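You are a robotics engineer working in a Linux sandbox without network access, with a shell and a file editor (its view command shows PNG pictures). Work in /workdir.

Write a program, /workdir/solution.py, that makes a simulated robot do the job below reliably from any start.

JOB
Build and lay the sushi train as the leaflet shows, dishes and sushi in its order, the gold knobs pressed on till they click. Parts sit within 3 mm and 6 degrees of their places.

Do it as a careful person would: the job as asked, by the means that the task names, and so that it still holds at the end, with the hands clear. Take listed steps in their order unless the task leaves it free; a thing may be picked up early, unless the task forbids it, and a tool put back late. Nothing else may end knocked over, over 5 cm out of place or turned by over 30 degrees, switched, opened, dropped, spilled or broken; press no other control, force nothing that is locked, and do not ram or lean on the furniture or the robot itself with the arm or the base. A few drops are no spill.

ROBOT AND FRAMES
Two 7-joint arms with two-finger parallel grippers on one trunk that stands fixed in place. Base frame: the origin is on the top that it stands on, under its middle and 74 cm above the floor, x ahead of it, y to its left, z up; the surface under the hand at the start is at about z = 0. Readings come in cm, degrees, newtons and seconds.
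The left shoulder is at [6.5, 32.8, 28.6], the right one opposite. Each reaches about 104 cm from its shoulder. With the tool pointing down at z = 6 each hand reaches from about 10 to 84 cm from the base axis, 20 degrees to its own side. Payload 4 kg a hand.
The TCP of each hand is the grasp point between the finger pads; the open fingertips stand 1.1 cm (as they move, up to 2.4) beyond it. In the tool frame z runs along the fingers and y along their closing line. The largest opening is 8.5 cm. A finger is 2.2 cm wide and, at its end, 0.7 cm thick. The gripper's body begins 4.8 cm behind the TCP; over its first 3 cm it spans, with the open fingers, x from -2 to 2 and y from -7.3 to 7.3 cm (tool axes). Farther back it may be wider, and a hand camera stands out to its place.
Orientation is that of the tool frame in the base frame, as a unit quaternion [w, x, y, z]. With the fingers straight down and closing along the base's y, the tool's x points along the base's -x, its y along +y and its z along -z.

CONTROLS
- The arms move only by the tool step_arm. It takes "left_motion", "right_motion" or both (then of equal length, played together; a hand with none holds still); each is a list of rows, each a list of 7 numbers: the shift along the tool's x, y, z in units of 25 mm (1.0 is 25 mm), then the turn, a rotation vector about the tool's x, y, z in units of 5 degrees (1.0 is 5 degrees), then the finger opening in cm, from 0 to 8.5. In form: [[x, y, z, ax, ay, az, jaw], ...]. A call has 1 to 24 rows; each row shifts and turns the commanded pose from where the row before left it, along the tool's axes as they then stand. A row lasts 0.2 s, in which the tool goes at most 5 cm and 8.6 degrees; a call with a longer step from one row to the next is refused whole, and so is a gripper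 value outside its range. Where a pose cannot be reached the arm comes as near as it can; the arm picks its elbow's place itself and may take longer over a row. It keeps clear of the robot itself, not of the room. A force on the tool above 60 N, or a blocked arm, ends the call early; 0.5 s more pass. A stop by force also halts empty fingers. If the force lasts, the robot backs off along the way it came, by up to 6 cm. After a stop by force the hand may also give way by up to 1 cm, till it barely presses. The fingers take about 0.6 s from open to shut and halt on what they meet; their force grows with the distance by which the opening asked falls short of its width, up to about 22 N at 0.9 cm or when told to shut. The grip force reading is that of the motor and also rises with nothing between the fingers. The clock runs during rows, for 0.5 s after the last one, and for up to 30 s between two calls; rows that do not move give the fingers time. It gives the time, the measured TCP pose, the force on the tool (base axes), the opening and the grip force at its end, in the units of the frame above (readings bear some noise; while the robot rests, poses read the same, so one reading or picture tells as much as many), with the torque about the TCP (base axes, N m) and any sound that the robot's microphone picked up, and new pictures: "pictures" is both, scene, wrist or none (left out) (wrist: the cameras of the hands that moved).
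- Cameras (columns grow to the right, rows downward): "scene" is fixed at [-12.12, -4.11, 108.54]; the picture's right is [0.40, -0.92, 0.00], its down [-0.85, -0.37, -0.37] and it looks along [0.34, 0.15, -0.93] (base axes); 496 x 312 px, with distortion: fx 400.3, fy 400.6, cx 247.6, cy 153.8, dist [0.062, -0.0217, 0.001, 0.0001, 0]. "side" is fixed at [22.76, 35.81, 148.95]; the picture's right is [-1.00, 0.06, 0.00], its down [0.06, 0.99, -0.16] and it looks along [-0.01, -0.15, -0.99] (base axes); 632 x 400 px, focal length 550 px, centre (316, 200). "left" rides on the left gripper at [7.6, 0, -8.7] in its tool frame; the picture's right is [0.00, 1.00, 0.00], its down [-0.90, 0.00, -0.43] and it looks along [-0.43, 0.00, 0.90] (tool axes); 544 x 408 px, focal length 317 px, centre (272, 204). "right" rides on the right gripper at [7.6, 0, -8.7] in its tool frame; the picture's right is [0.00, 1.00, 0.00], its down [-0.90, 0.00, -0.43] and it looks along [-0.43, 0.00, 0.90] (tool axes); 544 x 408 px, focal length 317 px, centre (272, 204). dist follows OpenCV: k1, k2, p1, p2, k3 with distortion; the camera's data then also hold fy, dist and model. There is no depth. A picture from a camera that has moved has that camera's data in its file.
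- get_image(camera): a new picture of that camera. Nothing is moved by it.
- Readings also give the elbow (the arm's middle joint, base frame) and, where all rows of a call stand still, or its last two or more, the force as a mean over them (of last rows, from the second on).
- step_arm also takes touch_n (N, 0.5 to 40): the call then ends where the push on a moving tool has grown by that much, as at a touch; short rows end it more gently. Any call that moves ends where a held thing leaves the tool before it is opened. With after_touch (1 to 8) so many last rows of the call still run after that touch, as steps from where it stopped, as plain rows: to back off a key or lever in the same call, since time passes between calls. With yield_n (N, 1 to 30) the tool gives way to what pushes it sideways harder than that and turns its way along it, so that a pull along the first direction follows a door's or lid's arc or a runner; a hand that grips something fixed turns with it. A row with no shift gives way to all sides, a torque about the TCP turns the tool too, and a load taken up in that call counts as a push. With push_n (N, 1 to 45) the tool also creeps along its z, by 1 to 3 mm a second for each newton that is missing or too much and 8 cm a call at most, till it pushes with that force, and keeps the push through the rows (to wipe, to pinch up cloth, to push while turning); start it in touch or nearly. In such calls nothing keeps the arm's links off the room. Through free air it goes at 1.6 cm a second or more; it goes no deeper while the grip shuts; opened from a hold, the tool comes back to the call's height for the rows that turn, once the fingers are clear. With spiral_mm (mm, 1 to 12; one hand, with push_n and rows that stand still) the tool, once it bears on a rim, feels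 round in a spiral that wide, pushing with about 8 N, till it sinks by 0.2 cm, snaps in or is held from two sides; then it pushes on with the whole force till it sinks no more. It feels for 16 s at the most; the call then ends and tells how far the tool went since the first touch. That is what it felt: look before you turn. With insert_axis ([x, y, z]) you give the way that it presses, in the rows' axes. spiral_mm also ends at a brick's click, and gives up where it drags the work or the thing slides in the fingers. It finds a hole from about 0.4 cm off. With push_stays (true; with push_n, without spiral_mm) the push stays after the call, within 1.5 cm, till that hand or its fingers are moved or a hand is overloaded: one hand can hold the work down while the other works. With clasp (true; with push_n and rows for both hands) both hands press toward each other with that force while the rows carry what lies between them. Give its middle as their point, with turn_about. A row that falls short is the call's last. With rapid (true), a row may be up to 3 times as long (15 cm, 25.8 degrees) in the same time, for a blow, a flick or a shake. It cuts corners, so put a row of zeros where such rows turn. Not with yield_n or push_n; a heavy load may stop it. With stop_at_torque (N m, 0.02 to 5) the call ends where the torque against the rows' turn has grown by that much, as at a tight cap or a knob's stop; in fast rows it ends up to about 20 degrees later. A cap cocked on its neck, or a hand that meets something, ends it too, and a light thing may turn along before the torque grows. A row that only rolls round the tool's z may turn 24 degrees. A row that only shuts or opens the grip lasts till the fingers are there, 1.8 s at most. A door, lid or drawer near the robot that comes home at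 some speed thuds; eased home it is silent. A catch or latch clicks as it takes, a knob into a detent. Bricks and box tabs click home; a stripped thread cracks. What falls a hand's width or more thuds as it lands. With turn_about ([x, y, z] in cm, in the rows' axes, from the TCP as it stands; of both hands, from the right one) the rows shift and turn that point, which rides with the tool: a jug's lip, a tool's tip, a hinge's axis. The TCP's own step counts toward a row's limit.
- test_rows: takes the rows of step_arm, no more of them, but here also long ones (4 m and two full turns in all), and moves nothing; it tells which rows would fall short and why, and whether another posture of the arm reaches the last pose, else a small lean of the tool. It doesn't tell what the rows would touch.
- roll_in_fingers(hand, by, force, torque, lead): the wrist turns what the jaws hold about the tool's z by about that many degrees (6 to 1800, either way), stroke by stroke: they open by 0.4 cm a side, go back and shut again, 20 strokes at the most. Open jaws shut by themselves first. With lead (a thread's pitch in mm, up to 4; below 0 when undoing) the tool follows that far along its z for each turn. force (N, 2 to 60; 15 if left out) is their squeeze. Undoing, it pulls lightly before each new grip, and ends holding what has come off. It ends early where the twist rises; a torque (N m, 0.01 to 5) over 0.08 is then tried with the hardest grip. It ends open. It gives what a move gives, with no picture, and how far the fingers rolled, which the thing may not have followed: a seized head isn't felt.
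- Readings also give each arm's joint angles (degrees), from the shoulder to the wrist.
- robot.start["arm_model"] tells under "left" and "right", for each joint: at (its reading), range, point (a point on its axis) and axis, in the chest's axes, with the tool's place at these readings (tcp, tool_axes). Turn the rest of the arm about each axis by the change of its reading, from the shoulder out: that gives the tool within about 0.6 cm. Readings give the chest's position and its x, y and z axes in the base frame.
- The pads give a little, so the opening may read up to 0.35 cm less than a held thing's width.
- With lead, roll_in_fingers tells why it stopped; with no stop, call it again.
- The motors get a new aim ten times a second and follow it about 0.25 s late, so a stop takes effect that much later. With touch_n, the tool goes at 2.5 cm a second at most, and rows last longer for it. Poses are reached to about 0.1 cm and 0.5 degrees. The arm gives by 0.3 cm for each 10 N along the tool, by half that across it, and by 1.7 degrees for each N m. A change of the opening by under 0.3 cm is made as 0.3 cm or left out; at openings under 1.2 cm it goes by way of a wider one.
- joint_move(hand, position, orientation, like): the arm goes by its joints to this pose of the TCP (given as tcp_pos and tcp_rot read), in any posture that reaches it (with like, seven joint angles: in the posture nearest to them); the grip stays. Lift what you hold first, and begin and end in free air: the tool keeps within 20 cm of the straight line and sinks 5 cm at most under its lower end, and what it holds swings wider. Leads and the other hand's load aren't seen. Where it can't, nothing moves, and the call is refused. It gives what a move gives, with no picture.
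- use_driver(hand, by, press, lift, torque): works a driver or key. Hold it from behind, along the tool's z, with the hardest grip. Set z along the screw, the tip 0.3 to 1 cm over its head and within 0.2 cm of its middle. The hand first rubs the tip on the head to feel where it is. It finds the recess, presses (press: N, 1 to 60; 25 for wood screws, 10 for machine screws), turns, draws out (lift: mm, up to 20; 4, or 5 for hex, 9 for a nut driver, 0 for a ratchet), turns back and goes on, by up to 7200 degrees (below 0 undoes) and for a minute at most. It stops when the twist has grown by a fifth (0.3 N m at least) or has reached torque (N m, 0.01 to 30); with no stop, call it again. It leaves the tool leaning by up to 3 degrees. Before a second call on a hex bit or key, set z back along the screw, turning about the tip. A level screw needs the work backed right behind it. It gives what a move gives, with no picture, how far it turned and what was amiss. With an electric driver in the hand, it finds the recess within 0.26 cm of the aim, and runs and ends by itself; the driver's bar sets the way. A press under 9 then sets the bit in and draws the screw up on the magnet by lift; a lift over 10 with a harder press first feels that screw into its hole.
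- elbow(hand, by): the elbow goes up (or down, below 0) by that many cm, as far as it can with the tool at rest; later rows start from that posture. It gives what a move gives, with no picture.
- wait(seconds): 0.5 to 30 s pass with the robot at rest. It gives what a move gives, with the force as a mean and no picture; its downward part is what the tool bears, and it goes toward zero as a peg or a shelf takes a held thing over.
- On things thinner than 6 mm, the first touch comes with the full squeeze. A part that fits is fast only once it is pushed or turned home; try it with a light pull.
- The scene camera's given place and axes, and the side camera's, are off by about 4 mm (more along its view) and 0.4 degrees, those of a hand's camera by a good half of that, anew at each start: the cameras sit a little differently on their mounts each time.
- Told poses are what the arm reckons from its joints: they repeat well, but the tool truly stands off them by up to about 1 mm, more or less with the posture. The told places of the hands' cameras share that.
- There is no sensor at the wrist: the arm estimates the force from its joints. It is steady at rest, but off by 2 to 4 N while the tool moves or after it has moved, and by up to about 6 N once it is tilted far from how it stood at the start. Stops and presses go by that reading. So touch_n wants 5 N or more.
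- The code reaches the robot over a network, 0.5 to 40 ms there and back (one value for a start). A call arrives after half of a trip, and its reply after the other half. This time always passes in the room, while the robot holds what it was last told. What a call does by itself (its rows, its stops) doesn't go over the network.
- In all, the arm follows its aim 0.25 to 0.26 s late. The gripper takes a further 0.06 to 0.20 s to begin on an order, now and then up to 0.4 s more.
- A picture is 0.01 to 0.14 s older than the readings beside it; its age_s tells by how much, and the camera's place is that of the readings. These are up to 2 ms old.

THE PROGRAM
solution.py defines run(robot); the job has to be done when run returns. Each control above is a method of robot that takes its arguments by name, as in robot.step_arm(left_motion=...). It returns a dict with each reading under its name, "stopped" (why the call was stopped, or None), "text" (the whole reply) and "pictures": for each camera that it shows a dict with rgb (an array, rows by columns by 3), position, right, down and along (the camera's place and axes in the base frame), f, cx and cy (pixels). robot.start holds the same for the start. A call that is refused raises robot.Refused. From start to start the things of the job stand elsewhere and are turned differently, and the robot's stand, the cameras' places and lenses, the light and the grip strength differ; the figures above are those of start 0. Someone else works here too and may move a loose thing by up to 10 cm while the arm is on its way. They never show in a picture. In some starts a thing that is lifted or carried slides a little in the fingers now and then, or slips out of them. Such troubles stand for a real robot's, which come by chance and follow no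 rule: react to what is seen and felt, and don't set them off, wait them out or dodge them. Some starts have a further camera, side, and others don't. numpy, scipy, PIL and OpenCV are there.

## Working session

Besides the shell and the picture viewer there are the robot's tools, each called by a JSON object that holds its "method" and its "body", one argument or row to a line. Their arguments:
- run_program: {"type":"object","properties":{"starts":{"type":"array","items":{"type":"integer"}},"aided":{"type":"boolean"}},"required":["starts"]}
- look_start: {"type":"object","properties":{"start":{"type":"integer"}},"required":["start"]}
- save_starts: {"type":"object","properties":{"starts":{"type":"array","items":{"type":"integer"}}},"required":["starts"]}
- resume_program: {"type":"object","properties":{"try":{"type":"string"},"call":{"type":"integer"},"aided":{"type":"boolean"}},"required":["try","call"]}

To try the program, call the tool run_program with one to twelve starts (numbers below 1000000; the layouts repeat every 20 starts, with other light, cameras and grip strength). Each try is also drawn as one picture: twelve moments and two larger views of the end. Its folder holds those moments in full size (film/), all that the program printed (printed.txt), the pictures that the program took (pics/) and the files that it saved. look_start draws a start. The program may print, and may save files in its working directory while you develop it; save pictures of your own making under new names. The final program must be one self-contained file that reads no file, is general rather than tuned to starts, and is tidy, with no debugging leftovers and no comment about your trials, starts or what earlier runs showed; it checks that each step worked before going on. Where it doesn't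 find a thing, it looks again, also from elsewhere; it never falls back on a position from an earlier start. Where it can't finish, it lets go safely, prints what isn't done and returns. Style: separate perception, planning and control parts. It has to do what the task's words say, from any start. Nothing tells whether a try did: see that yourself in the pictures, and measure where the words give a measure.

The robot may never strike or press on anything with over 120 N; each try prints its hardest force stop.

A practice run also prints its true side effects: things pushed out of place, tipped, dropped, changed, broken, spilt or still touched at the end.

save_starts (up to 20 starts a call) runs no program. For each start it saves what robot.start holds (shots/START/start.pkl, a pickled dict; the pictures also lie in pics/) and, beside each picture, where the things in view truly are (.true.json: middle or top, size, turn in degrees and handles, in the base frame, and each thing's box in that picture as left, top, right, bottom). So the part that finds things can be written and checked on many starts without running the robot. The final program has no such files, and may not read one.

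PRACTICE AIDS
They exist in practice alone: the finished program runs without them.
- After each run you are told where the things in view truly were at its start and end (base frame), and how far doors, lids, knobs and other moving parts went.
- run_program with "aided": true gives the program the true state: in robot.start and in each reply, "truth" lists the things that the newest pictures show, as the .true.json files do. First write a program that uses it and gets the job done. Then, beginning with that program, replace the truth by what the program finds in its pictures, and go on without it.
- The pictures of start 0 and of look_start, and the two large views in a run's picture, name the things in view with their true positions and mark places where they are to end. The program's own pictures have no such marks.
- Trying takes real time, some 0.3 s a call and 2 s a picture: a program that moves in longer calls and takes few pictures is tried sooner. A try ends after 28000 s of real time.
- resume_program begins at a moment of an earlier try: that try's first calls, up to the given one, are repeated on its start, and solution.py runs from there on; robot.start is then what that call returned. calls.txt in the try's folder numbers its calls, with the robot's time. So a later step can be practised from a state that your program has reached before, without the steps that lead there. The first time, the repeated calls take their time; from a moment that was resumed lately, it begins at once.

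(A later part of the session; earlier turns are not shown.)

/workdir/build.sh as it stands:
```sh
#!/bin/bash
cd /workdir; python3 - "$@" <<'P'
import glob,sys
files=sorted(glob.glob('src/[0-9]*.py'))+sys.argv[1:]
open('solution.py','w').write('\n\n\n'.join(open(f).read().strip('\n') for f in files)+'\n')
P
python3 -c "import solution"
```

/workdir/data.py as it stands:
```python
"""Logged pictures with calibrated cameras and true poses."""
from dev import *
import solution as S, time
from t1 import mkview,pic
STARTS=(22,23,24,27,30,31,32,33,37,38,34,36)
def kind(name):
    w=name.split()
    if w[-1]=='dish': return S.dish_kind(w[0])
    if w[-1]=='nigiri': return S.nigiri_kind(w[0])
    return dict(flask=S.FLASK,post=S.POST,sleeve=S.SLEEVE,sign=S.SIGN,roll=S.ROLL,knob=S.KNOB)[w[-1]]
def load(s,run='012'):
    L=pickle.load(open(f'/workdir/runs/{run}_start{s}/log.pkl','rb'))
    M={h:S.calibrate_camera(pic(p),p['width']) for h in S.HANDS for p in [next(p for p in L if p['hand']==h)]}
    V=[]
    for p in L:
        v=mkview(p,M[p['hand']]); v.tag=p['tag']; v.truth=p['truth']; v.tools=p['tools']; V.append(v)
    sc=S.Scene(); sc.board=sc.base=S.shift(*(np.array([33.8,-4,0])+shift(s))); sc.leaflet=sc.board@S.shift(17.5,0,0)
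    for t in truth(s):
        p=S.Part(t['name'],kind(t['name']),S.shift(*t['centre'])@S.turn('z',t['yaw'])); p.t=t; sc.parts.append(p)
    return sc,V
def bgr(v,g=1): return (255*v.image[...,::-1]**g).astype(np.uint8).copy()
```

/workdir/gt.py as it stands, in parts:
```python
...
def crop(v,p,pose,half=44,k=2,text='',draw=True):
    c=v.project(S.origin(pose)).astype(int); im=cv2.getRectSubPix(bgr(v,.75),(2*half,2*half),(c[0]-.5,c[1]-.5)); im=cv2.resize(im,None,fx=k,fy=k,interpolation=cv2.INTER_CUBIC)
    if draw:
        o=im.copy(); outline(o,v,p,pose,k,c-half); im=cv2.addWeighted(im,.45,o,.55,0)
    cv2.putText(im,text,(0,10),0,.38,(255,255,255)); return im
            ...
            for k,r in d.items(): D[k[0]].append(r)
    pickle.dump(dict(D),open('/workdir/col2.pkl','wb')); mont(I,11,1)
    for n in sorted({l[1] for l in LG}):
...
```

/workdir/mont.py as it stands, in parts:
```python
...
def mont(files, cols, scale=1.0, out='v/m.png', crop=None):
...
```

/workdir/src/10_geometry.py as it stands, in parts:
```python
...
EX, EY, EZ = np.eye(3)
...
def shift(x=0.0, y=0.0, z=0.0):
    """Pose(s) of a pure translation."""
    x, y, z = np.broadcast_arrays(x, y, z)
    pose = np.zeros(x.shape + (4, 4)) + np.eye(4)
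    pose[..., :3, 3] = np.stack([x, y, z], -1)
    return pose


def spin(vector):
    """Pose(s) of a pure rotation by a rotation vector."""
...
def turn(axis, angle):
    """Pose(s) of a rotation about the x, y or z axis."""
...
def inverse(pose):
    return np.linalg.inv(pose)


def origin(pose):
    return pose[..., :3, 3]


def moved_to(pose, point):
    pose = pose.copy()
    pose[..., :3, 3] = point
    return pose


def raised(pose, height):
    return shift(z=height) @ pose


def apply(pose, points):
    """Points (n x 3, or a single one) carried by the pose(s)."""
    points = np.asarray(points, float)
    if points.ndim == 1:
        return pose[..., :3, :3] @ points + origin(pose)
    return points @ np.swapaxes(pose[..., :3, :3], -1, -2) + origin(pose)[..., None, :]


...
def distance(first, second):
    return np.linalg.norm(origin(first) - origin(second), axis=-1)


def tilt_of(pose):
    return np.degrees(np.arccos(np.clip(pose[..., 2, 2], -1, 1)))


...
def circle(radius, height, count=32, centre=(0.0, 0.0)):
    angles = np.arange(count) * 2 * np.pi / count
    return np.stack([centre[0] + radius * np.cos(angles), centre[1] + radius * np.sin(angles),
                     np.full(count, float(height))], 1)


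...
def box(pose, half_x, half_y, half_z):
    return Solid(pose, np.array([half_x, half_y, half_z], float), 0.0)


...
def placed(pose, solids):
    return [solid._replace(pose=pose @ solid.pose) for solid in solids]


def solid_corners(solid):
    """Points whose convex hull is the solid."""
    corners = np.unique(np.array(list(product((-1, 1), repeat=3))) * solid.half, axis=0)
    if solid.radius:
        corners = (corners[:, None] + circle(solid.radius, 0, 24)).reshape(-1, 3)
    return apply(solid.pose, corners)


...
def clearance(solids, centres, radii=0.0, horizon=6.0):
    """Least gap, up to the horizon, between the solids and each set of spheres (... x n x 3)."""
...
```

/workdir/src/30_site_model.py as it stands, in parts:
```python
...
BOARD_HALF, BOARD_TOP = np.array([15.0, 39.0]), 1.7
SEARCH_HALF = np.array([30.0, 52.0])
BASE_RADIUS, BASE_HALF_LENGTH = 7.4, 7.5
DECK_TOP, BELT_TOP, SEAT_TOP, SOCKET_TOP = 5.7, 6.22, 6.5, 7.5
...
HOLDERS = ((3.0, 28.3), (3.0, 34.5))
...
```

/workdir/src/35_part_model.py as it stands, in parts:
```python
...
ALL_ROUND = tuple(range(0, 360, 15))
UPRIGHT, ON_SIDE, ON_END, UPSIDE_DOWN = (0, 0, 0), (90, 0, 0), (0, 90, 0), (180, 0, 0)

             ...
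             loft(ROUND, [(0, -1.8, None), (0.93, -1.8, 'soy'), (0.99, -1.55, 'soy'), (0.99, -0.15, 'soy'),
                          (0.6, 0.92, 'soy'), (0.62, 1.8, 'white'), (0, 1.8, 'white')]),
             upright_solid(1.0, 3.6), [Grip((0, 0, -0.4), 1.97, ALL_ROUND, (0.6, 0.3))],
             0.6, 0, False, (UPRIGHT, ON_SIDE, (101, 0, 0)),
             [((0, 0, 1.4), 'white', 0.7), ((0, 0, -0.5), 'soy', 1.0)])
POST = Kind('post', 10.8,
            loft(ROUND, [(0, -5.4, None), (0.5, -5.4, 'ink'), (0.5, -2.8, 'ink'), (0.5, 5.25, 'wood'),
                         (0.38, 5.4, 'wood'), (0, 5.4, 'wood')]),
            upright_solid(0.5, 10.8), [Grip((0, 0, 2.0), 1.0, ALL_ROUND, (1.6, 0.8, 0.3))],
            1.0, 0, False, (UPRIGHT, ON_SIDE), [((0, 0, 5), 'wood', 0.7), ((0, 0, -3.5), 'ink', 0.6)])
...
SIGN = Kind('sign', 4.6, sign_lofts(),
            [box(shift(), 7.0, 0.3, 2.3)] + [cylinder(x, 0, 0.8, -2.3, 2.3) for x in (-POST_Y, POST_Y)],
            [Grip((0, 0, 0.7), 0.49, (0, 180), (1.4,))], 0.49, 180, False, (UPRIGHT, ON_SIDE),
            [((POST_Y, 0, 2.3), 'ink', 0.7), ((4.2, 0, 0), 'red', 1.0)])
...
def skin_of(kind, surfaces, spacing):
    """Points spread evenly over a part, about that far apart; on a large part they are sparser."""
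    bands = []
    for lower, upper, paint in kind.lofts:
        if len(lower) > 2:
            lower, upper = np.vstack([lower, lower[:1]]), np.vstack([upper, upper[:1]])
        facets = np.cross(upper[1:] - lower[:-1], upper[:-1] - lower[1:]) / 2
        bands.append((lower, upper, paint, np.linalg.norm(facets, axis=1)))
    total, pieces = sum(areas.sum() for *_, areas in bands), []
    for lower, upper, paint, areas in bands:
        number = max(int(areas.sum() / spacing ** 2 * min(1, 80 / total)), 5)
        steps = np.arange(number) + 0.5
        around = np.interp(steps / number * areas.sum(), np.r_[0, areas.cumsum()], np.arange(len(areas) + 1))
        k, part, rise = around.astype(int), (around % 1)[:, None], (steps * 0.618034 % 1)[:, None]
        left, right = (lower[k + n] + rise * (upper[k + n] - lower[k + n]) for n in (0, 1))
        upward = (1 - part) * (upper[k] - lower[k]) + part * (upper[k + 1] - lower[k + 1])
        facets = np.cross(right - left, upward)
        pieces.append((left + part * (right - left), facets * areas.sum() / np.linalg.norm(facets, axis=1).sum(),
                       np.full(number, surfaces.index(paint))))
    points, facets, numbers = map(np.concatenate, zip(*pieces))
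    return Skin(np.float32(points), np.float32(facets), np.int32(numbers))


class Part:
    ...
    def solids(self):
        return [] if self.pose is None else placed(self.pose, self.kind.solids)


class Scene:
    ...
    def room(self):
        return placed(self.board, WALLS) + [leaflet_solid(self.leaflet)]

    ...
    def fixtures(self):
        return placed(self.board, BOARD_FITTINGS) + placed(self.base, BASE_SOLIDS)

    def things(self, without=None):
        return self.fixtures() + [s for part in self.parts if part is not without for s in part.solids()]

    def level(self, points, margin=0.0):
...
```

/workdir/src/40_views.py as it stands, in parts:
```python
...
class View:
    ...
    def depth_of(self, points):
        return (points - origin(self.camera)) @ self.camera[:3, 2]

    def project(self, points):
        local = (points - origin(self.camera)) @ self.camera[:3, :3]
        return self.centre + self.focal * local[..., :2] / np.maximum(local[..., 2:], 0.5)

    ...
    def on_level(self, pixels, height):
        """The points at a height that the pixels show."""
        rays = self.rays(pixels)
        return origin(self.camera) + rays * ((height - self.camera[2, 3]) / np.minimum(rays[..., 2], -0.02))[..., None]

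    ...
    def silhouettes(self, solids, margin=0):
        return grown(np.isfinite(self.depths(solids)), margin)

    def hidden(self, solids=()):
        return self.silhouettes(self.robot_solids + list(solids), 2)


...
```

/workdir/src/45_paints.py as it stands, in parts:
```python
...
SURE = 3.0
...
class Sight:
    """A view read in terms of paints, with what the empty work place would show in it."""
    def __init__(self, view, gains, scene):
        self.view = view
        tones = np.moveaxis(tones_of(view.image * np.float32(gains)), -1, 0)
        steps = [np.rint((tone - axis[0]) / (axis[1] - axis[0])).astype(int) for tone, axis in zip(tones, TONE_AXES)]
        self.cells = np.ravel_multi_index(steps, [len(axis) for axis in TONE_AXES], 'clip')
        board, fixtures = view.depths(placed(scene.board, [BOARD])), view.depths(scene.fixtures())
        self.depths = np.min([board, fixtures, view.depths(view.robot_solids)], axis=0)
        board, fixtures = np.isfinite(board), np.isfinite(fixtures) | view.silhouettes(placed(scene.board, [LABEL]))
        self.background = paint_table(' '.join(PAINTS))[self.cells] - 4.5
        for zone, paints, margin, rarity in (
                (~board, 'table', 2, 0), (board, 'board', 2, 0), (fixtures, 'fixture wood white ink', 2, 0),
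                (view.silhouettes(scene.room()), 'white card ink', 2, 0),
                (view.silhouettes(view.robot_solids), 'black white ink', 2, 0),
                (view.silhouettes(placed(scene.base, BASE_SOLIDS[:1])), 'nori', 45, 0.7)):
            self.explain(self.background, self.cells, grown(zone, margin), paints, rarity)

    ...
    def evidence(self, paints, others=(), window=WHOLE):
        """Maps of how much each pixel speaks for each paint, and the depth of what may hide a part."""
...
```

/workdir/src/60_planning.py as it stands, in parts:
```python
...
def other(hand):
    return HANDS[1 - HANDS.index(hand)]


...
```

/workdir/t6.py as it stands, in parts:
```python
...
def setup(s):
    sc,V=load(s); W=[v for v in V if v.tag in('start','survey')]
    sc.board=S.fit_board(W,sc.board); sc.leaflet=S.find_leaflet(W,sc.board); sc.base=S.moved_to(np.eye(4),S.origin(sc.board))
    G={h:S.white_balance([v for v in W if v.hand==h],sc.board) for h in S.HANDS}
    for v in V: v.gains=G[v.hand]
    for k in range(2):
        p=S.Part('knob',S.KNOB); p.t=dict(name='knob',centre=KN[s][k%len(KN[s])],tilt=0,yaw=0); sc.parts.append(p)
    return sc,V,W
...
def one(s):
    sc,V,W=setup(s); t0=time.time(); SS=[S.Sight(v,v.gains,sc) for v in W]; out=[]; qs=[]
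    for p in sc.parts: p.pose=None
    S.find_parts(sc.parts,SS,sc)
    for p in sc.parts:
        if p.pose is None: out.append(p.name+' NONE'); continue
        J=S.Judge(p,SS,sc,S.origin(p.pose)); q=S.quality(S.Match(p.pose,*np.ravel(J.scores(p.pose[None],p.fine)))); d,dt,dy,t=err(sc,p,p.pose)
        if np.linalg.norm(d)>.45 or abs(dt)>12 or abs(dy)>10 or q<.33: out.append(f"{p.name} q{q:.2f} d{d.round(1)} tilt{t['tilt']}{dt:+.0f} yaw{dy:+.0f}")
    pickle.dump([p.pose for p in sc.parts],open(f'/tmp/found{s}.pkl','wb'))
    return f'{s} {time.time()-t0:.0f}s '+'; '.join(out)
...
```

View /workdir/v/m.png

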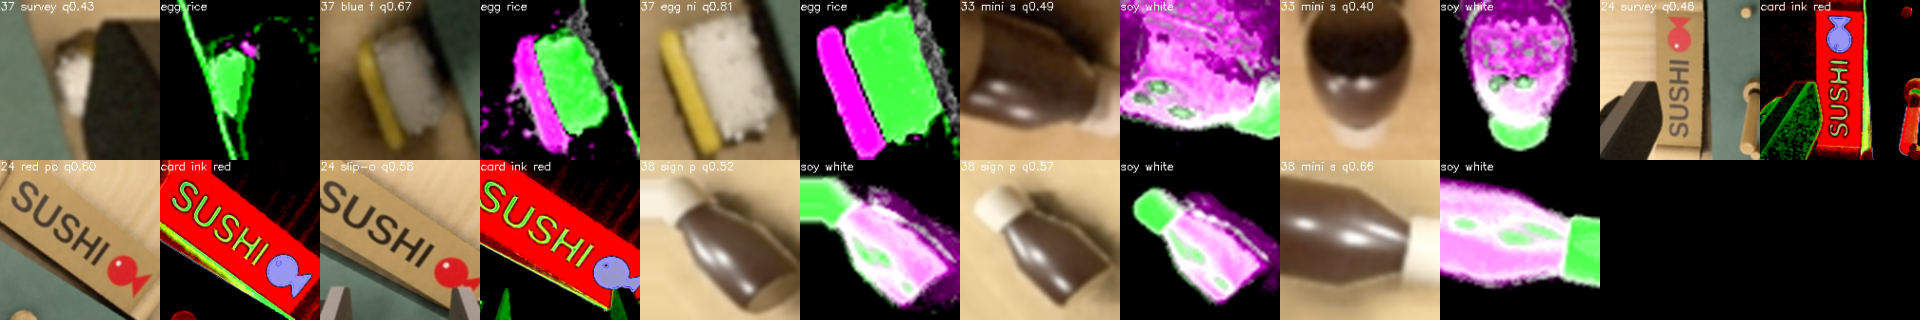

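```bash
cd /workdir && cat > src/50_finding.py <<'E'
# ======================================================================================
# Perception: finding the parts
# ======================================================================================

Match = namedtuple('Match', 'pose score area')
Match.__doc__ = """score: the evidence summed over the pixels that the part would cover; area: their number."""

FOUND = 0.2
RANDOM = np.random.default_rng(0)
FLAT, LEANING = np.array([1, 1, 0, 0, 0, 1.0]), np.array([1, 1, 0, 1, 1, 1.0])


def quality(match):
    """Near 1 where all that is seen of a part looks like it, and enough is seen; below 0 where it is not there."""
    return match.score / SURE / (match.area + 120)


def merit(match):
    """The score, less a share for a pose that is not upright, and more for one that is upside down."""
    return match.score - SURE * match.area * np.interp(tilt_of(match.pose), (0, 1, 110, 180), (0, 0.03, 0.03, 0.06))


class Judge:
    """Scores poses of one part, near a given place, against what some sights show."""

    def __init__(self, part, sights, scene, centre, slack=2.0):
        self.part, self.scene, self.windows = part, scene, []
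        space = solid_corners(box(shift(*centre), *[part.radius + slack] * 2, min(part.radius, 5.5) + 1))
        for sight in sights:
            window = sight.view.window(space)
            if window and sight.view.depth_of(centre) < 45:
                maps, depths = sight.evidence(part.surfaces, scene.others(part), window)
                maps = np.pad([cv2.GaussianBlur(values, (0, 0), 1.0) for values in maps], ((0, 0), (1, 1), (1, 1)))
                corner = np.array([window[1].start, window[0].start])
                self.windows.append((sight.view, corner - 1, maps, np.pad(depths + 0.15, 1)))

    def scores(self, poses, skin):
        scores, areas = np.zeros((2, len(poses)))
        for view, corner, maps, depths in self.windows:
            to_camera = inverse(view.camera) @ poses
            facing = np.float32(origin(inverse(to_camera))) @ skin.facets.T - (skin.facets * skin.points).sum(1)
            front = facing.max(0) > 0
            to_camera = np.float32(to_camera[:, :3])
            x, y, z = np.moveaxis(to_camera[..., :3] @ skin.points[front].T + to_camera[..., 3:], 1, 0)
            scale = np.float32(view.focal) / np.maximum(z, 1)
            columns, rows = (np.clip(across * scale + np.float32(middle), 0, size - 1).astype(np.int32)
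                             for across, middle, size in zip((x, y), view.centre - corner, depths.shape[::-1]))
            cells = rows * depths.shape[1] + columns
            pixels = np.maximum(facing[:, front], 0) * scale ** 3 * (z < depths.take(cells))
            scores += (pixels * maps.take(cells + skin.surfaces[front] * depths.size)).sum(1) / view.focal
            areas += pixels.sum(1) / view.focal
        return scores, areas

    def match(self, pose):
        return Match(pose, *np.ravel(self.scores(pose[None], self.part.fine)))

    def settled(self, poses):
        """The poses let down onto what lies beneath them."""
        points = apply(poses, self.part.hull)
        return raised(poses, (self.scene.level(points, 0.1) - points[..., 2]).max(-1))

    def refine(self, pose, spread, skin, rounds=7, settle=False, axes=shift(), stiffness=0.0):
        """The best match near a pose, by the cross-entropy method.

        spread: how far to search in shifts along, and turns about, the axes; stiffness: the share of the
        best possible score that a change by the whole spread costs.
        """
        spread, axes = np.array(spread, float), moved_to(axes, 0)

        def posed(changes):
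            changes = changes * spread
            turned = axes @ spin(changes[:, 3:]) @ axes.T @ moved_to(pose, 0)
            poses = moved_to(turned, origin(pose) + apply(axes, changes[:, :3]))
            return self.settled(poses) if settle else poses

        mean, covariance = np.zeros(6), np.eye(6)
        for _ in range(rounds):
            noise = RANDOM.normal(size=(12 + 4 * np.count_nonzero(spread), 6)) @ np.linalg.cholesky(covariance).T
            changes = (mean + np.vstack([noise, -noise])) * (spread != 0)
            scores, areas = self.scores(posed(changes), skin)
            costs = stiffness * SURE * areas.max() * (changes ** 2).sum(1) - scores
            best = changes[np.argsort(costs)[:len(changes) // 5]]
            covariance = 0.3 * covariance + 0.7 * (best - mean).T @ (best - mean) / len(best) + 1e-6 * np.eye(6)
            mean = best.mean(0)
        return self.match(posed(mean[None])[0])

    def spread(self, reach, angle):
        return np.array([reach] * 3 + [angle * min(1, 3 / self.part.radius)] * 3)

    def near_step(self, pose):
        """Whether the part could be leaning on the edge of something."""
        points = apply(pose, self.part.hull)
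        return np.ptp(self.scene.level((points[:, None] + circle(0.5, 0, 4)).reshape(-1, 3))) > 0

    def best_of(self, poses, tries=2):
        """The best match that grows from these resting poses; beside an edge the part may also lean."""
        scores = self.scores(poses, self.part.rough)[0]
        starts = [np.where(tilt_of(poses) < 1, scores, -np.inf).argmax()]
        for _ in range(tries):
            starts.append(scores.argmax())
            differences = np.abs(poses - poses[starts[-1]])
            scores[(differences[:, :3, 2].max(1) < 0.7) & (differences[:, :3, 3].max(1) < 1.2)] = -np.inf
        matches = [self.refine(poses[k], self.spread(0.4, 15) * FLAT, self.part.rough, 5) for k in set(starts)]
        match = max(matches, key=merit)
        if self.near_step(match.pose) and quality(match) > -0.3:
            leaning = self.leaning(match.pose)
            if merit(leaning) > merit(match) + 0.03 * SURE * match.area:
                return leaning
        return match

    def leaning(self, pose):
        """The best match near a pose if the part may be tilted; a dish can come to rest at any tilt."""
        turns = moved_to(pose, 0)[None]
        if self.part.kind.name == 'dish':
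            tilt, heading = np.array(list(product(range(0, 81, 16), range(0, 360, 30)))).T
            turns = turn('z', heading) @ turn('y', tilt)
        elif self.part.radius > 3:
            slopes = np.outer((-7, 0, 7), np.cross(EZ, pose[:3, 0 if self.part.kind is SIGN else 2]))
            turns = spin(slopes) @ turns
        places = origin(pose) + np.vstack([np.zeros(3), circle(0.6, 0, 6)])
        poses = self.settled(np.concatenate([moved_to(turns, place) for place in places]))
        scores, matches = self.scores(poses, self.part.rough)[0], []
        for _ in range(3):
            start = poses[scores.argmax()]
            matches.append(self.refine(start, self.spread(0.3, 12) * LEANING, self.part.rough, settle=True))
            scores -= 1e6 * (poses[:, :3, 2] @ start[:3, 2] > 0.85) * np.exp(-distance(poses, start) / 4)
        return max(matches, key=merit)

    def polished(self, pose):
        """The exact match near a pose that is about right."""
        tilt = tilt_of(pose)
        if any(abs(tilt - np.linalg.norm(rest)) < 1e-3 for rest in self.part.kind.rests):
            return self.refine(pose, self.spread(0.12, 5) * FLAT, self.part.fine, 6)
        return self.refine(pose, self.spread(0.1, 4), self.part.fine, 8, stiffness=0.002)


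def resting_poses(part, scene, view, pixel, mark):
    """The ways in which a part may rest on something level, so that a point of it shows at a pixel."""
    headings = np.arange(0, 360, 20 if part.radius < 3 else 4)
    turns = np.concatenate([turn('z', headings if part.kind.period or rest[0] % 180 else headings[:1]) @ spin(rest)
                            for rest in part.kind.rests])
    offsets, drops, found = apply(turns, mark), apply(turns, part.hull)[..., 2].min(1), []
    for level in (0.0, BOARD_TOP, DECK_TOP, BELT_TOP):
        poses = moved_to(turns, view.on_level(pixel, level - drops + offsets[:, 2]) - offsets)
        borne = (scene.level(origin(poses)[:, None] + circle(0.4 * part.radius, 0, 8)) == level).any(1)
        found.append(poses[borne & (scene.level(origin(poses), 0.6) <= level)])
    return np.concatenate(found)


def sightings(part, sights, scene, count=5):
    """Sets of resting poses, one for each spot of the sights where one of the part's marks may be seen."""
    found = []
    for mark, paint, size in part.kind.marks:
        spots, kept = [], []
        for sight in sights:
            (values,), _ = sight.evidence([paint], scene.others(part))
            width = int(size * sight.view.focal / (sight.view.camera[2, 3] - 2)) | 1
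            values = cv2.GaussianBlur(cv2.blur(values, (width, width)), (0, 0), 1 + width / 6)
            rows, columns = np.nonzero((values == cv2.dilate(values, np.ones((width + 8,) * 2))) & (values > 0.1 * SURE))
            spots += [(value, sight.view, pixel) for pixel, value in zip(np.c_[columns, rows] + 0.5, values[rows, columns])]
        for _, view, pixel in sorted(spots, key=lambda spot: -spot[0]):
            place = view.on_level(pixel, 2.5)
            if (len(kept) < count and (np.abs(apply(inverse(scene.board), place)[:2]) < SEARCH_HALF).all()
                    and all(np.linalg.norm(place - earlier) > 1.5 for earlier in kept)):
                kept.append(place)
                found.append(resting_poses(part, scene, view, pixel, mark))
    return [poses for poses in found if len(poses)]


def overlap(part, pose, other, other_pose):
    return clearance(placed(pose, part.kind.solids), apply(other_pose, other.rough.points), 0.0, 2.0) < 1.0


def find_part(part, sights, scene):
    """The best match for a part anywhere in the sights, or None; posts are looked for in their holders first."""
    for x, y in HOLDERS if part.kind is POST else ():
        pose = scene.board @ shift(x, y, BOARD_TOP + POST.height / 2)
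        if all(distance(pose, other.pose) > 1 for other in scene.others(part)):
            match = Judge(part, sights, scene, origin(pose)).refine(pose, FLAT * 0.15, part.rough, 4)
            if quality(match) > FOUND:
                return match
    matches = []
    for poses in sightings(part, sights, scene):
        places = origin(poses)
        centre = (places.min(0) + places.max(0)) / 2
        matches.append(Judge(part, sights, scene, centre, 1.5 + np.abs(places - centre).max()).best_of(poses))
    rivals = [[other for other in matches if overlap(part, match.pose, part, other.pose)] for match in matches]
    return max((max(group, key=merit) for group in rivals), key=quality, default=None)


def find_parts(parts, sights, scene):
    """Give poses to the parts that the sights show; of rivals for a spot, the one that explains most wins."""
    matches = {part: find_part(part, sights, scene) for part in parts}
    while True:
        seen = [part for part, match in matches.items() if match and quality(match) > FOUND]
        if not seen:
            return
        clearest = max(seen, key=lambda part: quality(matches[part]))
        chosen = max((part for part in seen if overlap(clearest, matches[clearest].pose, part, matches[part].pose)),
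                     key=lambda part: merit(matches[part]))
        chosen.pose = matches.pop(chosen).pose
        for part, match in matches.items():
            if match and overlap(chosen, chosen.pose, part, match.pose):
                matches[part] = find_part(part, sights, scene)


def inspect_part(part, sights, scene):
    """The exact match of a part at about the place where it is believed to be, however it may lie there."""
    judge, view = Judge(part, sights, scene, origin(part.pose), 3.0), sights[-1].view
    poses = resting_poses(part, scene, view, view.project(origin(part.pose)), np.zeros(3))
    matches = [judge.polished(part.pose)] + [judge.polished(judge.best_of(poses, 3).pose) for _ in poses[:1]]
    return max(matches, key=lambda match: merit(match) - 0.02 * SURE * match.area * (tilt_of(match.pose) % 90 > 1e-3))
E
python3 - <<'P'
s=open('/workdir/src/35_part_model.py').read()
s=s.replace('''    def things(self, without=None):
        return self.fixtures() + [s for part in self.parts if part is not without for s in part.solids()]
''','''    def others(self, without=None):
        return [part for part in self.parts if part is not without and part.pose is not None]

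    def things(self, without=None):
        return self.fixtures() + [solid for part in self.others(without) for solid in part.solids()]
''')
open('/workdir/src/35_part_model.py','w').write(s)
P
cat > t9.py <<'E'
"""Close-up test: start from the survey's result, inspect in the logged close-ups."""
from gt import *
def one(s):
    sc,V,W=setup(s); F=pickle.load(open(f'/tmp/found{s}.pkl','rb')); G=pickle.load(open(f'runs/012_start{s}/gt.pkl','rb')); out=[]; E=[]
    for p,f in zip(sc.parts,F): p.pose=f
    for p in sc.parts:
        if p.pose is None: continue
        k=min((k for k,q in enumerate(sc.parts) if q.name==p.name),key=lambda k:S.distance(G[k],p.pose)); g=G[k]; t=sc.parts[k].t
        C=[v for v in V if v.tag==p.name and np.abs(v.project(S.origin(g))-[272,188]).max()<25]
        if not C: continue
        t0=time.time(); m=S.inspect_part(p,[S.Sight(v,v.gains,sc) for v in C],sc); d=S.origin(m.pose)-S.origin(g); c=m.pose[:3,2]@g[:3,2]
        a=np.degrees(np.arccos(np.clip(abs(c) if p.kind.flips else c,-1,1))); y=np.degrees(np.arccos(min(1,abs(m.pose[:3,0]@g[:3,0])))) if p.kind.period else 0
        E.append((p.kind.name,t['tilt']>0,*(S.origin(m.pose)-t['centre']),a,y,time.time()-t0))
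        if np.linalg.norm(d)>.17 or a>5 or y>4 or S.quality(m)<.4: out.append(f"{p.name} n{len(C)} q{S.quality(m):.2f} d{d.round(2)} tilt{t['tilt']} a{a:.0f} y{y:.0f}")
    return f'{s} '+'; '.join(out),E
if __name__=='__main__':
    cv2.setNumThreads(0); A=[]
    with Pool(2) as P:
        for r,E in P.imap(one,[int(a) for a in sys.argv[1:]] or STARTS):
            A+=E
            if len(r)>3: print(r)
    for k in sorted({a[:2] for a in A}):
        X=np.array([a[2:] for a in A if a[:2]==k]); print(k,len(X),np.sqrt((X**2).mean(0)).round(2))
E
export OMP_NUM_THREADS=1 OPENBLAS_NUM_THREADS=1; ./build.sh; python3 t6.py | grep -v 's $'; python3 t9.py
```

```text
22 5s blue footed dish q0.67 d[ 0.2 -0.1 -0.5] tilt33-33 yaw+0
24 8s slip-on sushi sign q0.51 d[ 0.7 -0.7  1.9] tilt90+11 yaw-3; green footed dish q0.71 d[ 0.2 -0.  -0.5] tilt33-33 yaw+0
27 5s mini soy flask q0.35 d[31.  32.7 -0.8] tilt0+101 yaw+0
30 5s egg nigiri q0.67 d[-0.2  0.1  0.3] tilt0+15 yaw+5; black footed dish q0.58 d[ 0.1 -0.  -0.5] tilt34-34 yaw+0
33 5s mini soy flask q0.29 d[0.2 0.1 0.1] tilt101+0 yaw+0
37 4s mini soy flask q0.23 d[ 31.3 -40.   -0.8] tilt0+101 yaw+0; egg nigiri q0.49 d[0.8 0.3 1.4] tilt90-10 yaw-22; black footed dish q0.63 d[-0.1  0.1  0.1] tilt66+26 yaw+0
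34 5s black footed dish q0.61 d[ 0.1  0.  -0.5] tilt33-33 yaw+0
27 mini soy flask n1 q0.00 d[31.15 32.38 -0.85] tilt0 a101 y0
30 slip-on sushi sign n2 q0.25 d[ 0.06  0.04 -0.11] tilt11 a2 y0; red footed dish n2 q0.90 d[ 0.03 -0.02 -0.01] tilt67 a6 y0; black footed dish n2 q0.60 d[ 0.45 -0.18 -0.48] tilt34 a38 y0
31 blue footed dish n2 q0.91 d[ 0.01  0.03 -0.13] tilt57 a5 y0; cucumber nigiri n2 q0.63 d[-0.01 -0.06  0.06] tilt90 a8 y1
33 mini soy flask n2 q0.44 d[ 0.01 -0.05  0.13] tilt101 a5 y0
37 mini soy flask n1 q0.00 d[ 31.35 -39.84  -0.85] tilt0 a101 y0; egg nigiri n2 q0.76 d[0.01 0.01 0.06] tilt90 a6 y3
38 egg nigiri n2 q0.42 d[-0.    0.05  0.07] tilt90 a5 y6; black footed dish n2 q0.60 d[-0.23  0.15  0.1 ] tilt77 a167 y0
34 blue footed dish n2 q0.75 d[-0.09 -0.01 -0.  ] tilt73 a8 y0; black footed dish n2 q0.71 d[ 0.2  -0.07 -0.45] tilt33 a36 y0
('dish', False) 25 [0.06 0.05 0.05 0.   0.   0.06]
('dish', True) 14 [ 0.15  0.08  0.18 46.98  0.    0.15]
('flask', False) 3 [25.57 29.71  0.69 82.47  0.    0.05]
('flask', True) 3 [0.13 0.06 0.03 4.15 0.   0.22]
('nigiri', False) 24 [0.06 0.04 0.   0.   1.26 0.05]
('nigiri', True) 5 [0.03 0.09 0.04 5.57 3.48 0.11]
('post', False) 11 [0.07 0.05 0.   0.   0.   0.06]
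('roll', False) 2 [0.04 0.04 0.05 0.   0.   0.05]
('roll', True) 2 [0.05 0.11 0.03 3.38 0.   0.08]
('sign', False) 7 [0.06 0.04 0.   0.   0.14 0.11]
('sign', True) 5 [0.12 0.07 0.07 1.53 0.33 0.27]
('sleeve', False) 7 [0.05 0.06 0.   0.   0.   0.05]
('sleeve', True) 6 [0.1  0.03 0.01 1.02 0.   0.16]
```

```bash
cd /workdir && python3 - <<'P'
s=open('/workdir/src/35_part_model.py').read()
s=s.replace("(0.62, 1.8, 'white'), (0, 1.8, 'white')","(0.62, 1.8, 'cap'), (0, 1.8, 'cap')").replace("((0, 0, 1.4), 'white', 0.7)","((0, 0, 1.4), 'cap', 0.7)")
s=s.replace("        pieces.append((left + part * (right - left), facets * areas.sum() / np.linalg.norm(facets, axis=1).sum(),\n                       np.full(number, surfaces.index(paint))))",
"        facets *= EMPHASIS.get(paint, 1) * areas.sum() / np.linalg.norm(facets, axis=1).sum()\n        pieces.append((left + part * (right - left), facets, np.full(number, surfaces.index(paint))))")
s=s.replace("UPRIGHT, ON_SIDE, ON_END, UPSIDE_DOWN = ","EMPHASIS = {'cap': 3, 'ink card': 2}\nUPRIGHT, ON_SIDE, ON_END, UPSIDE_DOWN = ",1)
open('/workdir/src/35_part_model.py','w').write(s)
s=open('/workdir/src/50_finding.py').read()
old=s[s.index("Match = namedtuple"):s.index("FOUND =")]
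s=s.replace(old,'''Match = namedtuple('Match', 'pose quality merit area')
Match.__doc__ = """quality: near 1 where all that is seen of a part looks like it, below 0 where it is not there;
merit: the evidence summed over its pixels, less a share for an unlikely pose; area: the number of those pixels."""

''')
old=s[s.index("def quality("):s.index("class Judge:")]
s=s.replace(old,'''def merit(match):
    return match.merit


''')
s=s.replace("        return scores, areas\n",'''        points = apply(poses, self.part.hull[::2])
        sunken = (self.scene.level(points, 0.25) > points[..., 2] + 0.3).mean(1)
        return scores / SURE - 2 * sunken * areas, areas
''')
s=s.replace('''        return Match(pose, *np.ravel(self.scores(pose[None], self.part.fine)))
''','''        (score,), (area,) = self.scores(pose[None], self.part.fine)
        tilt, steepest = tilt_of(pose), 85 if self.part.kind.name == 'dish' else 110
        oddness = 0.03 * ((tilt > 1) + (not self.rests_flat(pose))) + 0.05 * (tilt > steepest)
        return Match(pose, score / (area + 120), score - oddness * area, area)

    def rests_flat(self, pose):
        return any(abs(tilt_of(pose) - np.linalg.norm(rest)) < 1e-3 for rest in self.part.kind.rests)
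''')
s=s.replace("stiffness * SURE * areas.max()","stiffness * areas.max()")
s=s.replace('''        if self.near_step(match.pose) and quality(match) > -0.3:
            leaning = self.leaning(match.pose)
            if merit(leaning) > merit(match) + 0.03 * SURE * match.area:
                return leaning
        return match''','''        if self.near_step(match.pose) and match.quality > -0.3:
            return max(match, self.leaning(match.pose), key=merit)
        return match''')
s=s.replace('''        tilt = tilt_of(pose)
        if any(abs(tilt - np.linalg.norm(rest)) < 1e-3 for rest in self.part.kind.rests):
''','''        if self.rests_flat(pose):
''')
s=s.replace("quality(match) > FOUND","match.quality > FOUND").replace("key=quality,","key=lambda match: match.quality,").replace("quality(matches[part])","matches[part].quality").replace("merit(matches[part])","matches[part].merit")
s=s.replace("key=lambda match: merit(match) - 0.02 * SURE * match.area * (tilt_of(match.pose) % 90 > 1e-3))","key=merit)")
open('/workdir/src/50_finding.py','w').write(s)
import re,pickle
for f in ('gt.py','t6.py','t9.py'):
    s=open(f).read().replace("S.quality(m)","m.quality").replace("S.quality(S.Match(p.pose,*np.ravel(J.scores(p.pose[None],p.fine))))","J.match(p.pose).quality"); open(f,'w').write(s)
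D=pickle.load(open('col2.pkl','rb')); D['cap']=D['white']; pickle.dump(D,open('col2.pkl','wb'))
P
export OMP_NUM_THREADS=1 OPENBLAS_NUM_THREADS=1; python3 gmm.py col2.pkl >/dev/null; ./build.sh; python3 gt.py > /dev/null;  python3 gmm.py col2.pkl >/dev/null; ./build.sh; python3 t6.py | grep -v 's $'; python3 t9.py
```

```text
24 5s slip-on sushi sign q0.41 d[ 1.1 -1.6  4. ] tilt90-58 yaw-4; green footed dish q0.71 d[-0.   0.1  0.7] tilt33+47 yaw+0
30 4s egg nigiri q0.73 d[-0.2  0.1  0.2] tilt0+13 yaw+2; black footed dish q0.63 d[-0.  -0.1  0.6] tilt34+42 yaw+0
33 4s mini soy flask q0.48 d[ 50.5 -48.9   0.1] tilt101+0 yaw+0; carrot nigiri q0.71 d[-0.2  0.   0.1] tilt0+16 yaw+2
37 4s mini soy flask q0.51 d[ 14.8 -58.9   0.1] tilt0+75 yaw+0; egg nigiri NONE
34 5s egg nigiri q0.65 d[-0.1  0.   0.2] tilt0+14 yaw-2
36 4s mini soy flask q0.68 d[ 44.7 -34.3  -2.5] tilt0+90 yaw+0
24 slip-on sushi sign n2 q0.29 d[ 1.42 -0.55  3.36] tilt90 a55 y17
30 slip-on sushi sign n2 q0.25 d[ 0.03 -0.01 -0.12] tilt11 a1 y0; red footed dish n2 q0.90 d[ 0.03 -0.02 -0.  ] tilt67 a6 y0
31 cucumber nigiri n2 q0.64 d[ 0.   -0.1   0.06] tilt90 a5 y1
32 black footed dish n1 q0.85 d[0.19 0.04 0.1 ] tilt0 a11 y0
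33 mini soy flask n2 q0.00 d[ 50.53 -48.89   0.12] tilt101 a61 y0
37 mini soy flask n1 q0.00 d[ 14.58 -58.84   0.17] tilt0 a73 y0
38 egg nigiri n2 q0.49 d[ 0.   -0.08  0.08] tilt90 a11 y2
34 blue footed dish n2 q0.74 d[-0.1  -0.02  0.02] tilt73 a8 y0
36 mini soy flask n1 q0.00 d[ 44.78 -34.18  -2.51] tilt0 a90 y0
('dish', False) 25 [0.05 0.05 0.05 2.11 0.   0.05]
('dish', True) 14 [0.07 0.05 0.07 3.49 0.   0.14]
('flask', False) 3 [27.15 39.31  1.45 66.92  0.    0.05]
('flask', True) 3 [29.2  28.25  0.03 35.18  0.    0.19]
('nigiri', False) 24 [0.06 0.04 0.   0.   1.25 0.05]
('nigiri', True) 4 [0.02 0.09 0.03 6.5  1.94 0.1 ]
('post', False) 11 [0.07 0.04 0.   0.   0.   0.06]
('roll', False) 2 [0.05 0.04 0.05 0.   0.   0.04]
('roll', True) 2 [0.05 0.11 0.03 3.13 0.   0.08]
('sign', False) 7 [0.08 0.07 0.   0.   0.15 0.11]
('sign', True) 5 [ 0.68  0.29  1.51 24.87  7.54  0.26]
('sleeve', False) 7 [0.05 0.06 0.   0.   0.   0.05]
('sleeve', True) 6 [0.1  0.04 0.01 1.16 0.   0.14]
```

```bash
cd /workdir && cat > t7.py <<'E'
from gt import *
ims=[]
for s,names in ((36,('flask',)),(33,('flask',)),(24,('sushi sign',))):
    sc,V,W=setup(s); F=pickle.load(open(f'/tmp/found{s}.pkl','rb')); G=pickle.load(open(f'runs/012_start{s}/gt.pkl','rb')); SS=[S.Sight(v,v.gains,sc) for v in W]
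    for p,f in zip(sc.parts,F): p.pose=f
    for p,f,g in zip(sc.parts,F,G):
        if any(n in p.name for n in names):
            for tag,P in (('found',f),('true',g)):
                n=0; print(s,tag,S.origin(P)-S.origin(sc.board),S.Judge(p,SS,sc,S.origin(P)).match(P)[1:])
                for v in W:
                    q=v.project(S.origin(P))
                    if (q>5).all() and (q<v.size-5).all() and not v.hidden()[int(q[1]),int(q[0])] and n<2: ims.append(crop(v,p,P,*((40,3) if p.radius<3 else (120,1)),f'{s} {p.name[-6:]} {tag}')); n+=1
            if s==24:
                for poses in S.sightings(p,SS,sc):
                    c=S.origin(poses); J=S.Judge(p,SS,sc,(c.min(0)+c.max(0))/2,10); m=J.best_of(poses); print(len(poses),S.distance(poses,g).min().round(1),S.origin(m.pose),S.tilt_of(m.pose).round(),np.round(m[1:],2))
mont(ims,8,1)
E
python3 t7.py
```

```text
36 found [ 31.309 -11.082   0.99 ] (np.float64(0.6762727301004171), np.float64(564.1233361816406), np.float64(747.3170166015625))
36 true [-13.425  23.242   3.5  ] (np.float64(0.37949069646255523), np.float64(830.6277262369791), np.float64(2068.7960205078125))
33 found [ 30.682 -27.553   0.952] (np.float64(0.48489701566303206), np.float64(487.6707929547628), np.float64(944.1327075958252))
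33 true [-19.73   21.319   0.832] (np.float64(0.34659722065480864), np.float64(236.4680769856771), np.float64(615.5341796875))
24 found [ 4.449 40.532  4.834] (np.float64(0.40853103394480855), np.float64(5844.482641601562), np.float64(15310.39306640625))
24 true [ 3.463 42.091  0.798] (np.float64(0.4229412599595453), np.float64(6678.900322265625), np.float64(16868.0361328125))
211 4.5 [33.167 51.458  4.93 ] 22.0 [    0.37  4457.38 12831.07]
212 0.9 [33.337 52.005  3.521] 34.0 [    0.39  5940.98 16154.14]
216 72.2 [ 36.999 -28.237   2.3  ] 0.0 [   -0.41 -3050.11  7375.44]
216 72.4 [ 24.69  -36.589   2.3  ] 0.0 [   -0.57 -3011.27  5133.39]
215 72.2 [ 35.978 -28.259   2.3  ] 0.0 [   -0.41 -3021.22  7291.16]
252 0.1 [32.919 52.587  2.453] 79.0 [    0.34  5003.32 16141.81]
180 65.3 [ 62.505 -18.476   2.3  ] 0.0 [   -0.78 -1647.2   1996.65]
240 30.1 [59.376 23.032  2.3  ] 0.0 [   -0.94 -2645.63  2681.52]
```

View /workdir/v/m.png

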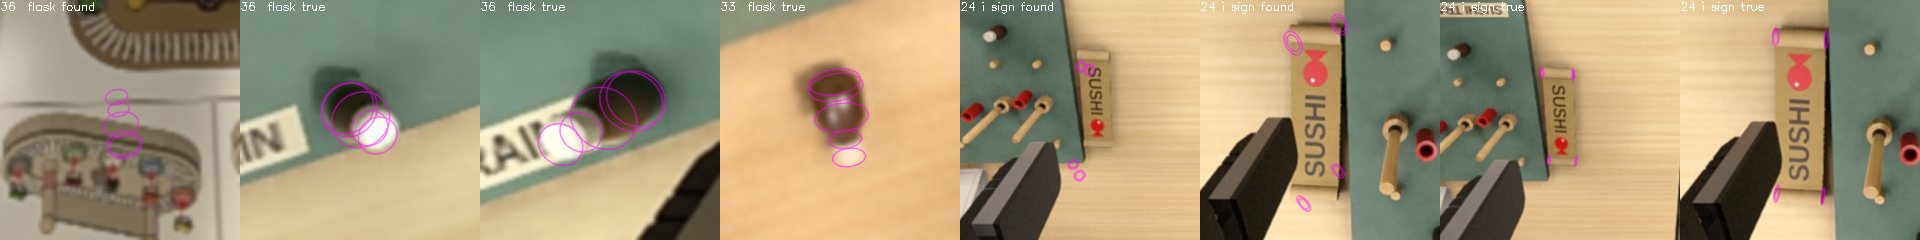

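```bash
cd /workdir && python3 - <<'P'
s=open('/workdir/src/45_paints.py').read()
s=s.replace('''        self.depths = np.min([board, fixtures, view.depths(view.robot_solids)], axis=0)
''','''        room, robot = view.depths(scene.room()), view.depths(view.robot_solids)
        self.depths = np.min([board, fixtures, room + 1.5, robot], axis=0)
''').replace("(view.silhouettes(scene.room()), 'white card ink', 2, 0),\n                (view.silhouettes(view.robot_solids), 'black white ink', 2, 0),","(np.isfinite(room), 'white card ink', 4, 0), (np.isfinite(robot), 'black white ink', 2, 0),")
open('/workdir/src/45_paints.py','w').write(s)
s=open('/workdir/src/50_finding.py').read()
s=s.replace("self.scene.level(points, 0.25) >","self.scene.level(points, 0.25 if skin is self.part.fine else 0.55) >").replace("circle(0.4 * part.radius, 0, 8)","circle(0.7, 0, 8)")
open('/workdir/src/50_finding.py','w').write(s)
s=open('/workdir/src/30_site_model.py').read().replace("SEARCH_HALF = np.array([30.0, 52.0])","SEARCH_HALF = np.array([29.0, 52.0])"); open('/workdir/src/30_site_model.py','w').write(s)
P
export OMP_NUM_THREADS=1 OPENBLAS_NUM_THREADS=1; ./build.sh; python3 t6.py | grep -v 's $'; python3 t9.py | head -12
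```

```text
22 4s slip-on sushi sign NONE
24 5s slip-on sushi sign q0.39 d[ 0.9 -1.   2.3] tilt90-62 yaw+1; egg nigiri q0.79 d[-0.1  0.1  0.2] tilt0+13 yaw-0; green footed dish q0.72 d[-0.1  0.1  0.7] tilt33+48 yaw+0
30 4s egg nigiri q0.67 d[-0.2  0.1  0.3] tilt0+13 yaw+2; black footed dish q0.62 d[-0.  -0.2  0.6] tilt34+40 yaw+0
33 4s carrot nigiri q0.68 d[ 0.1 -0.   0.1] tilt0+13 yaw+0
37 3s mini soy flask q0.49 d[ 14.8 -58.9   0. ] tilt0+73 yaw+0; egg nigiri NONE
38 4s egg nigiri q0.42 d[16.2 19.7  0. ] tilt90-0 yaw-2
34 5s egg nigiri q0.66 d[-0.1  0.   0.2] tilt0+14 yaw-1
23 carrot nigiri n2 q0.76 d[-0.03  0.02  0.02] tilt90 a5 y2
24 slip-on sushi sign n2 q0.57 d[0.15 0.   0.09] tilt90 a1 y0; egg nigiri n1 q0.82 d[-0.02  0.01  0.  ] tilt0 a0 y4
27 mini soy flask n1 q0.65 d[ 0.12  0.07 -0.04] tilt0 a6 y0
30 slip-on sushi sign n2 q0.24 d[ 0.04 -0.02 -0.11] tilt11 a1 y0; red footed dish n2 q0.90 d[ 0.02 -0.02  0.  ] tilt67 a5 y0
31 cucumber nigiri n2 q0.64 d[-0.01 -0.1   0.06] tilt90 a5 y1
32 black footed dish n1 q0.85 d[0.18 0.05 0.1 ] tilt0 a10 y0
37 mini soy flask n1 q0.00 d[ 14.62 -58.82   0.1 ] tilt0 a71 y0
38 egg nigiri n2 q0.00 d[16.1  19.66  0.09] tilt90 a176 y3
34 blue footed dish n2 q0.75 d[-0.1  -0.03  0.02] tilt73 a8 y0
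('dish', False) 25 [0.04 0.05 0.05 2.02 0.   0.06]
('dish', True) 14 [0.07 0.05 0.07 3.4  0.   0.15]
('flask', False) 3 [ 8.46 33.99  0.06 41.02  0.    0.06]
```

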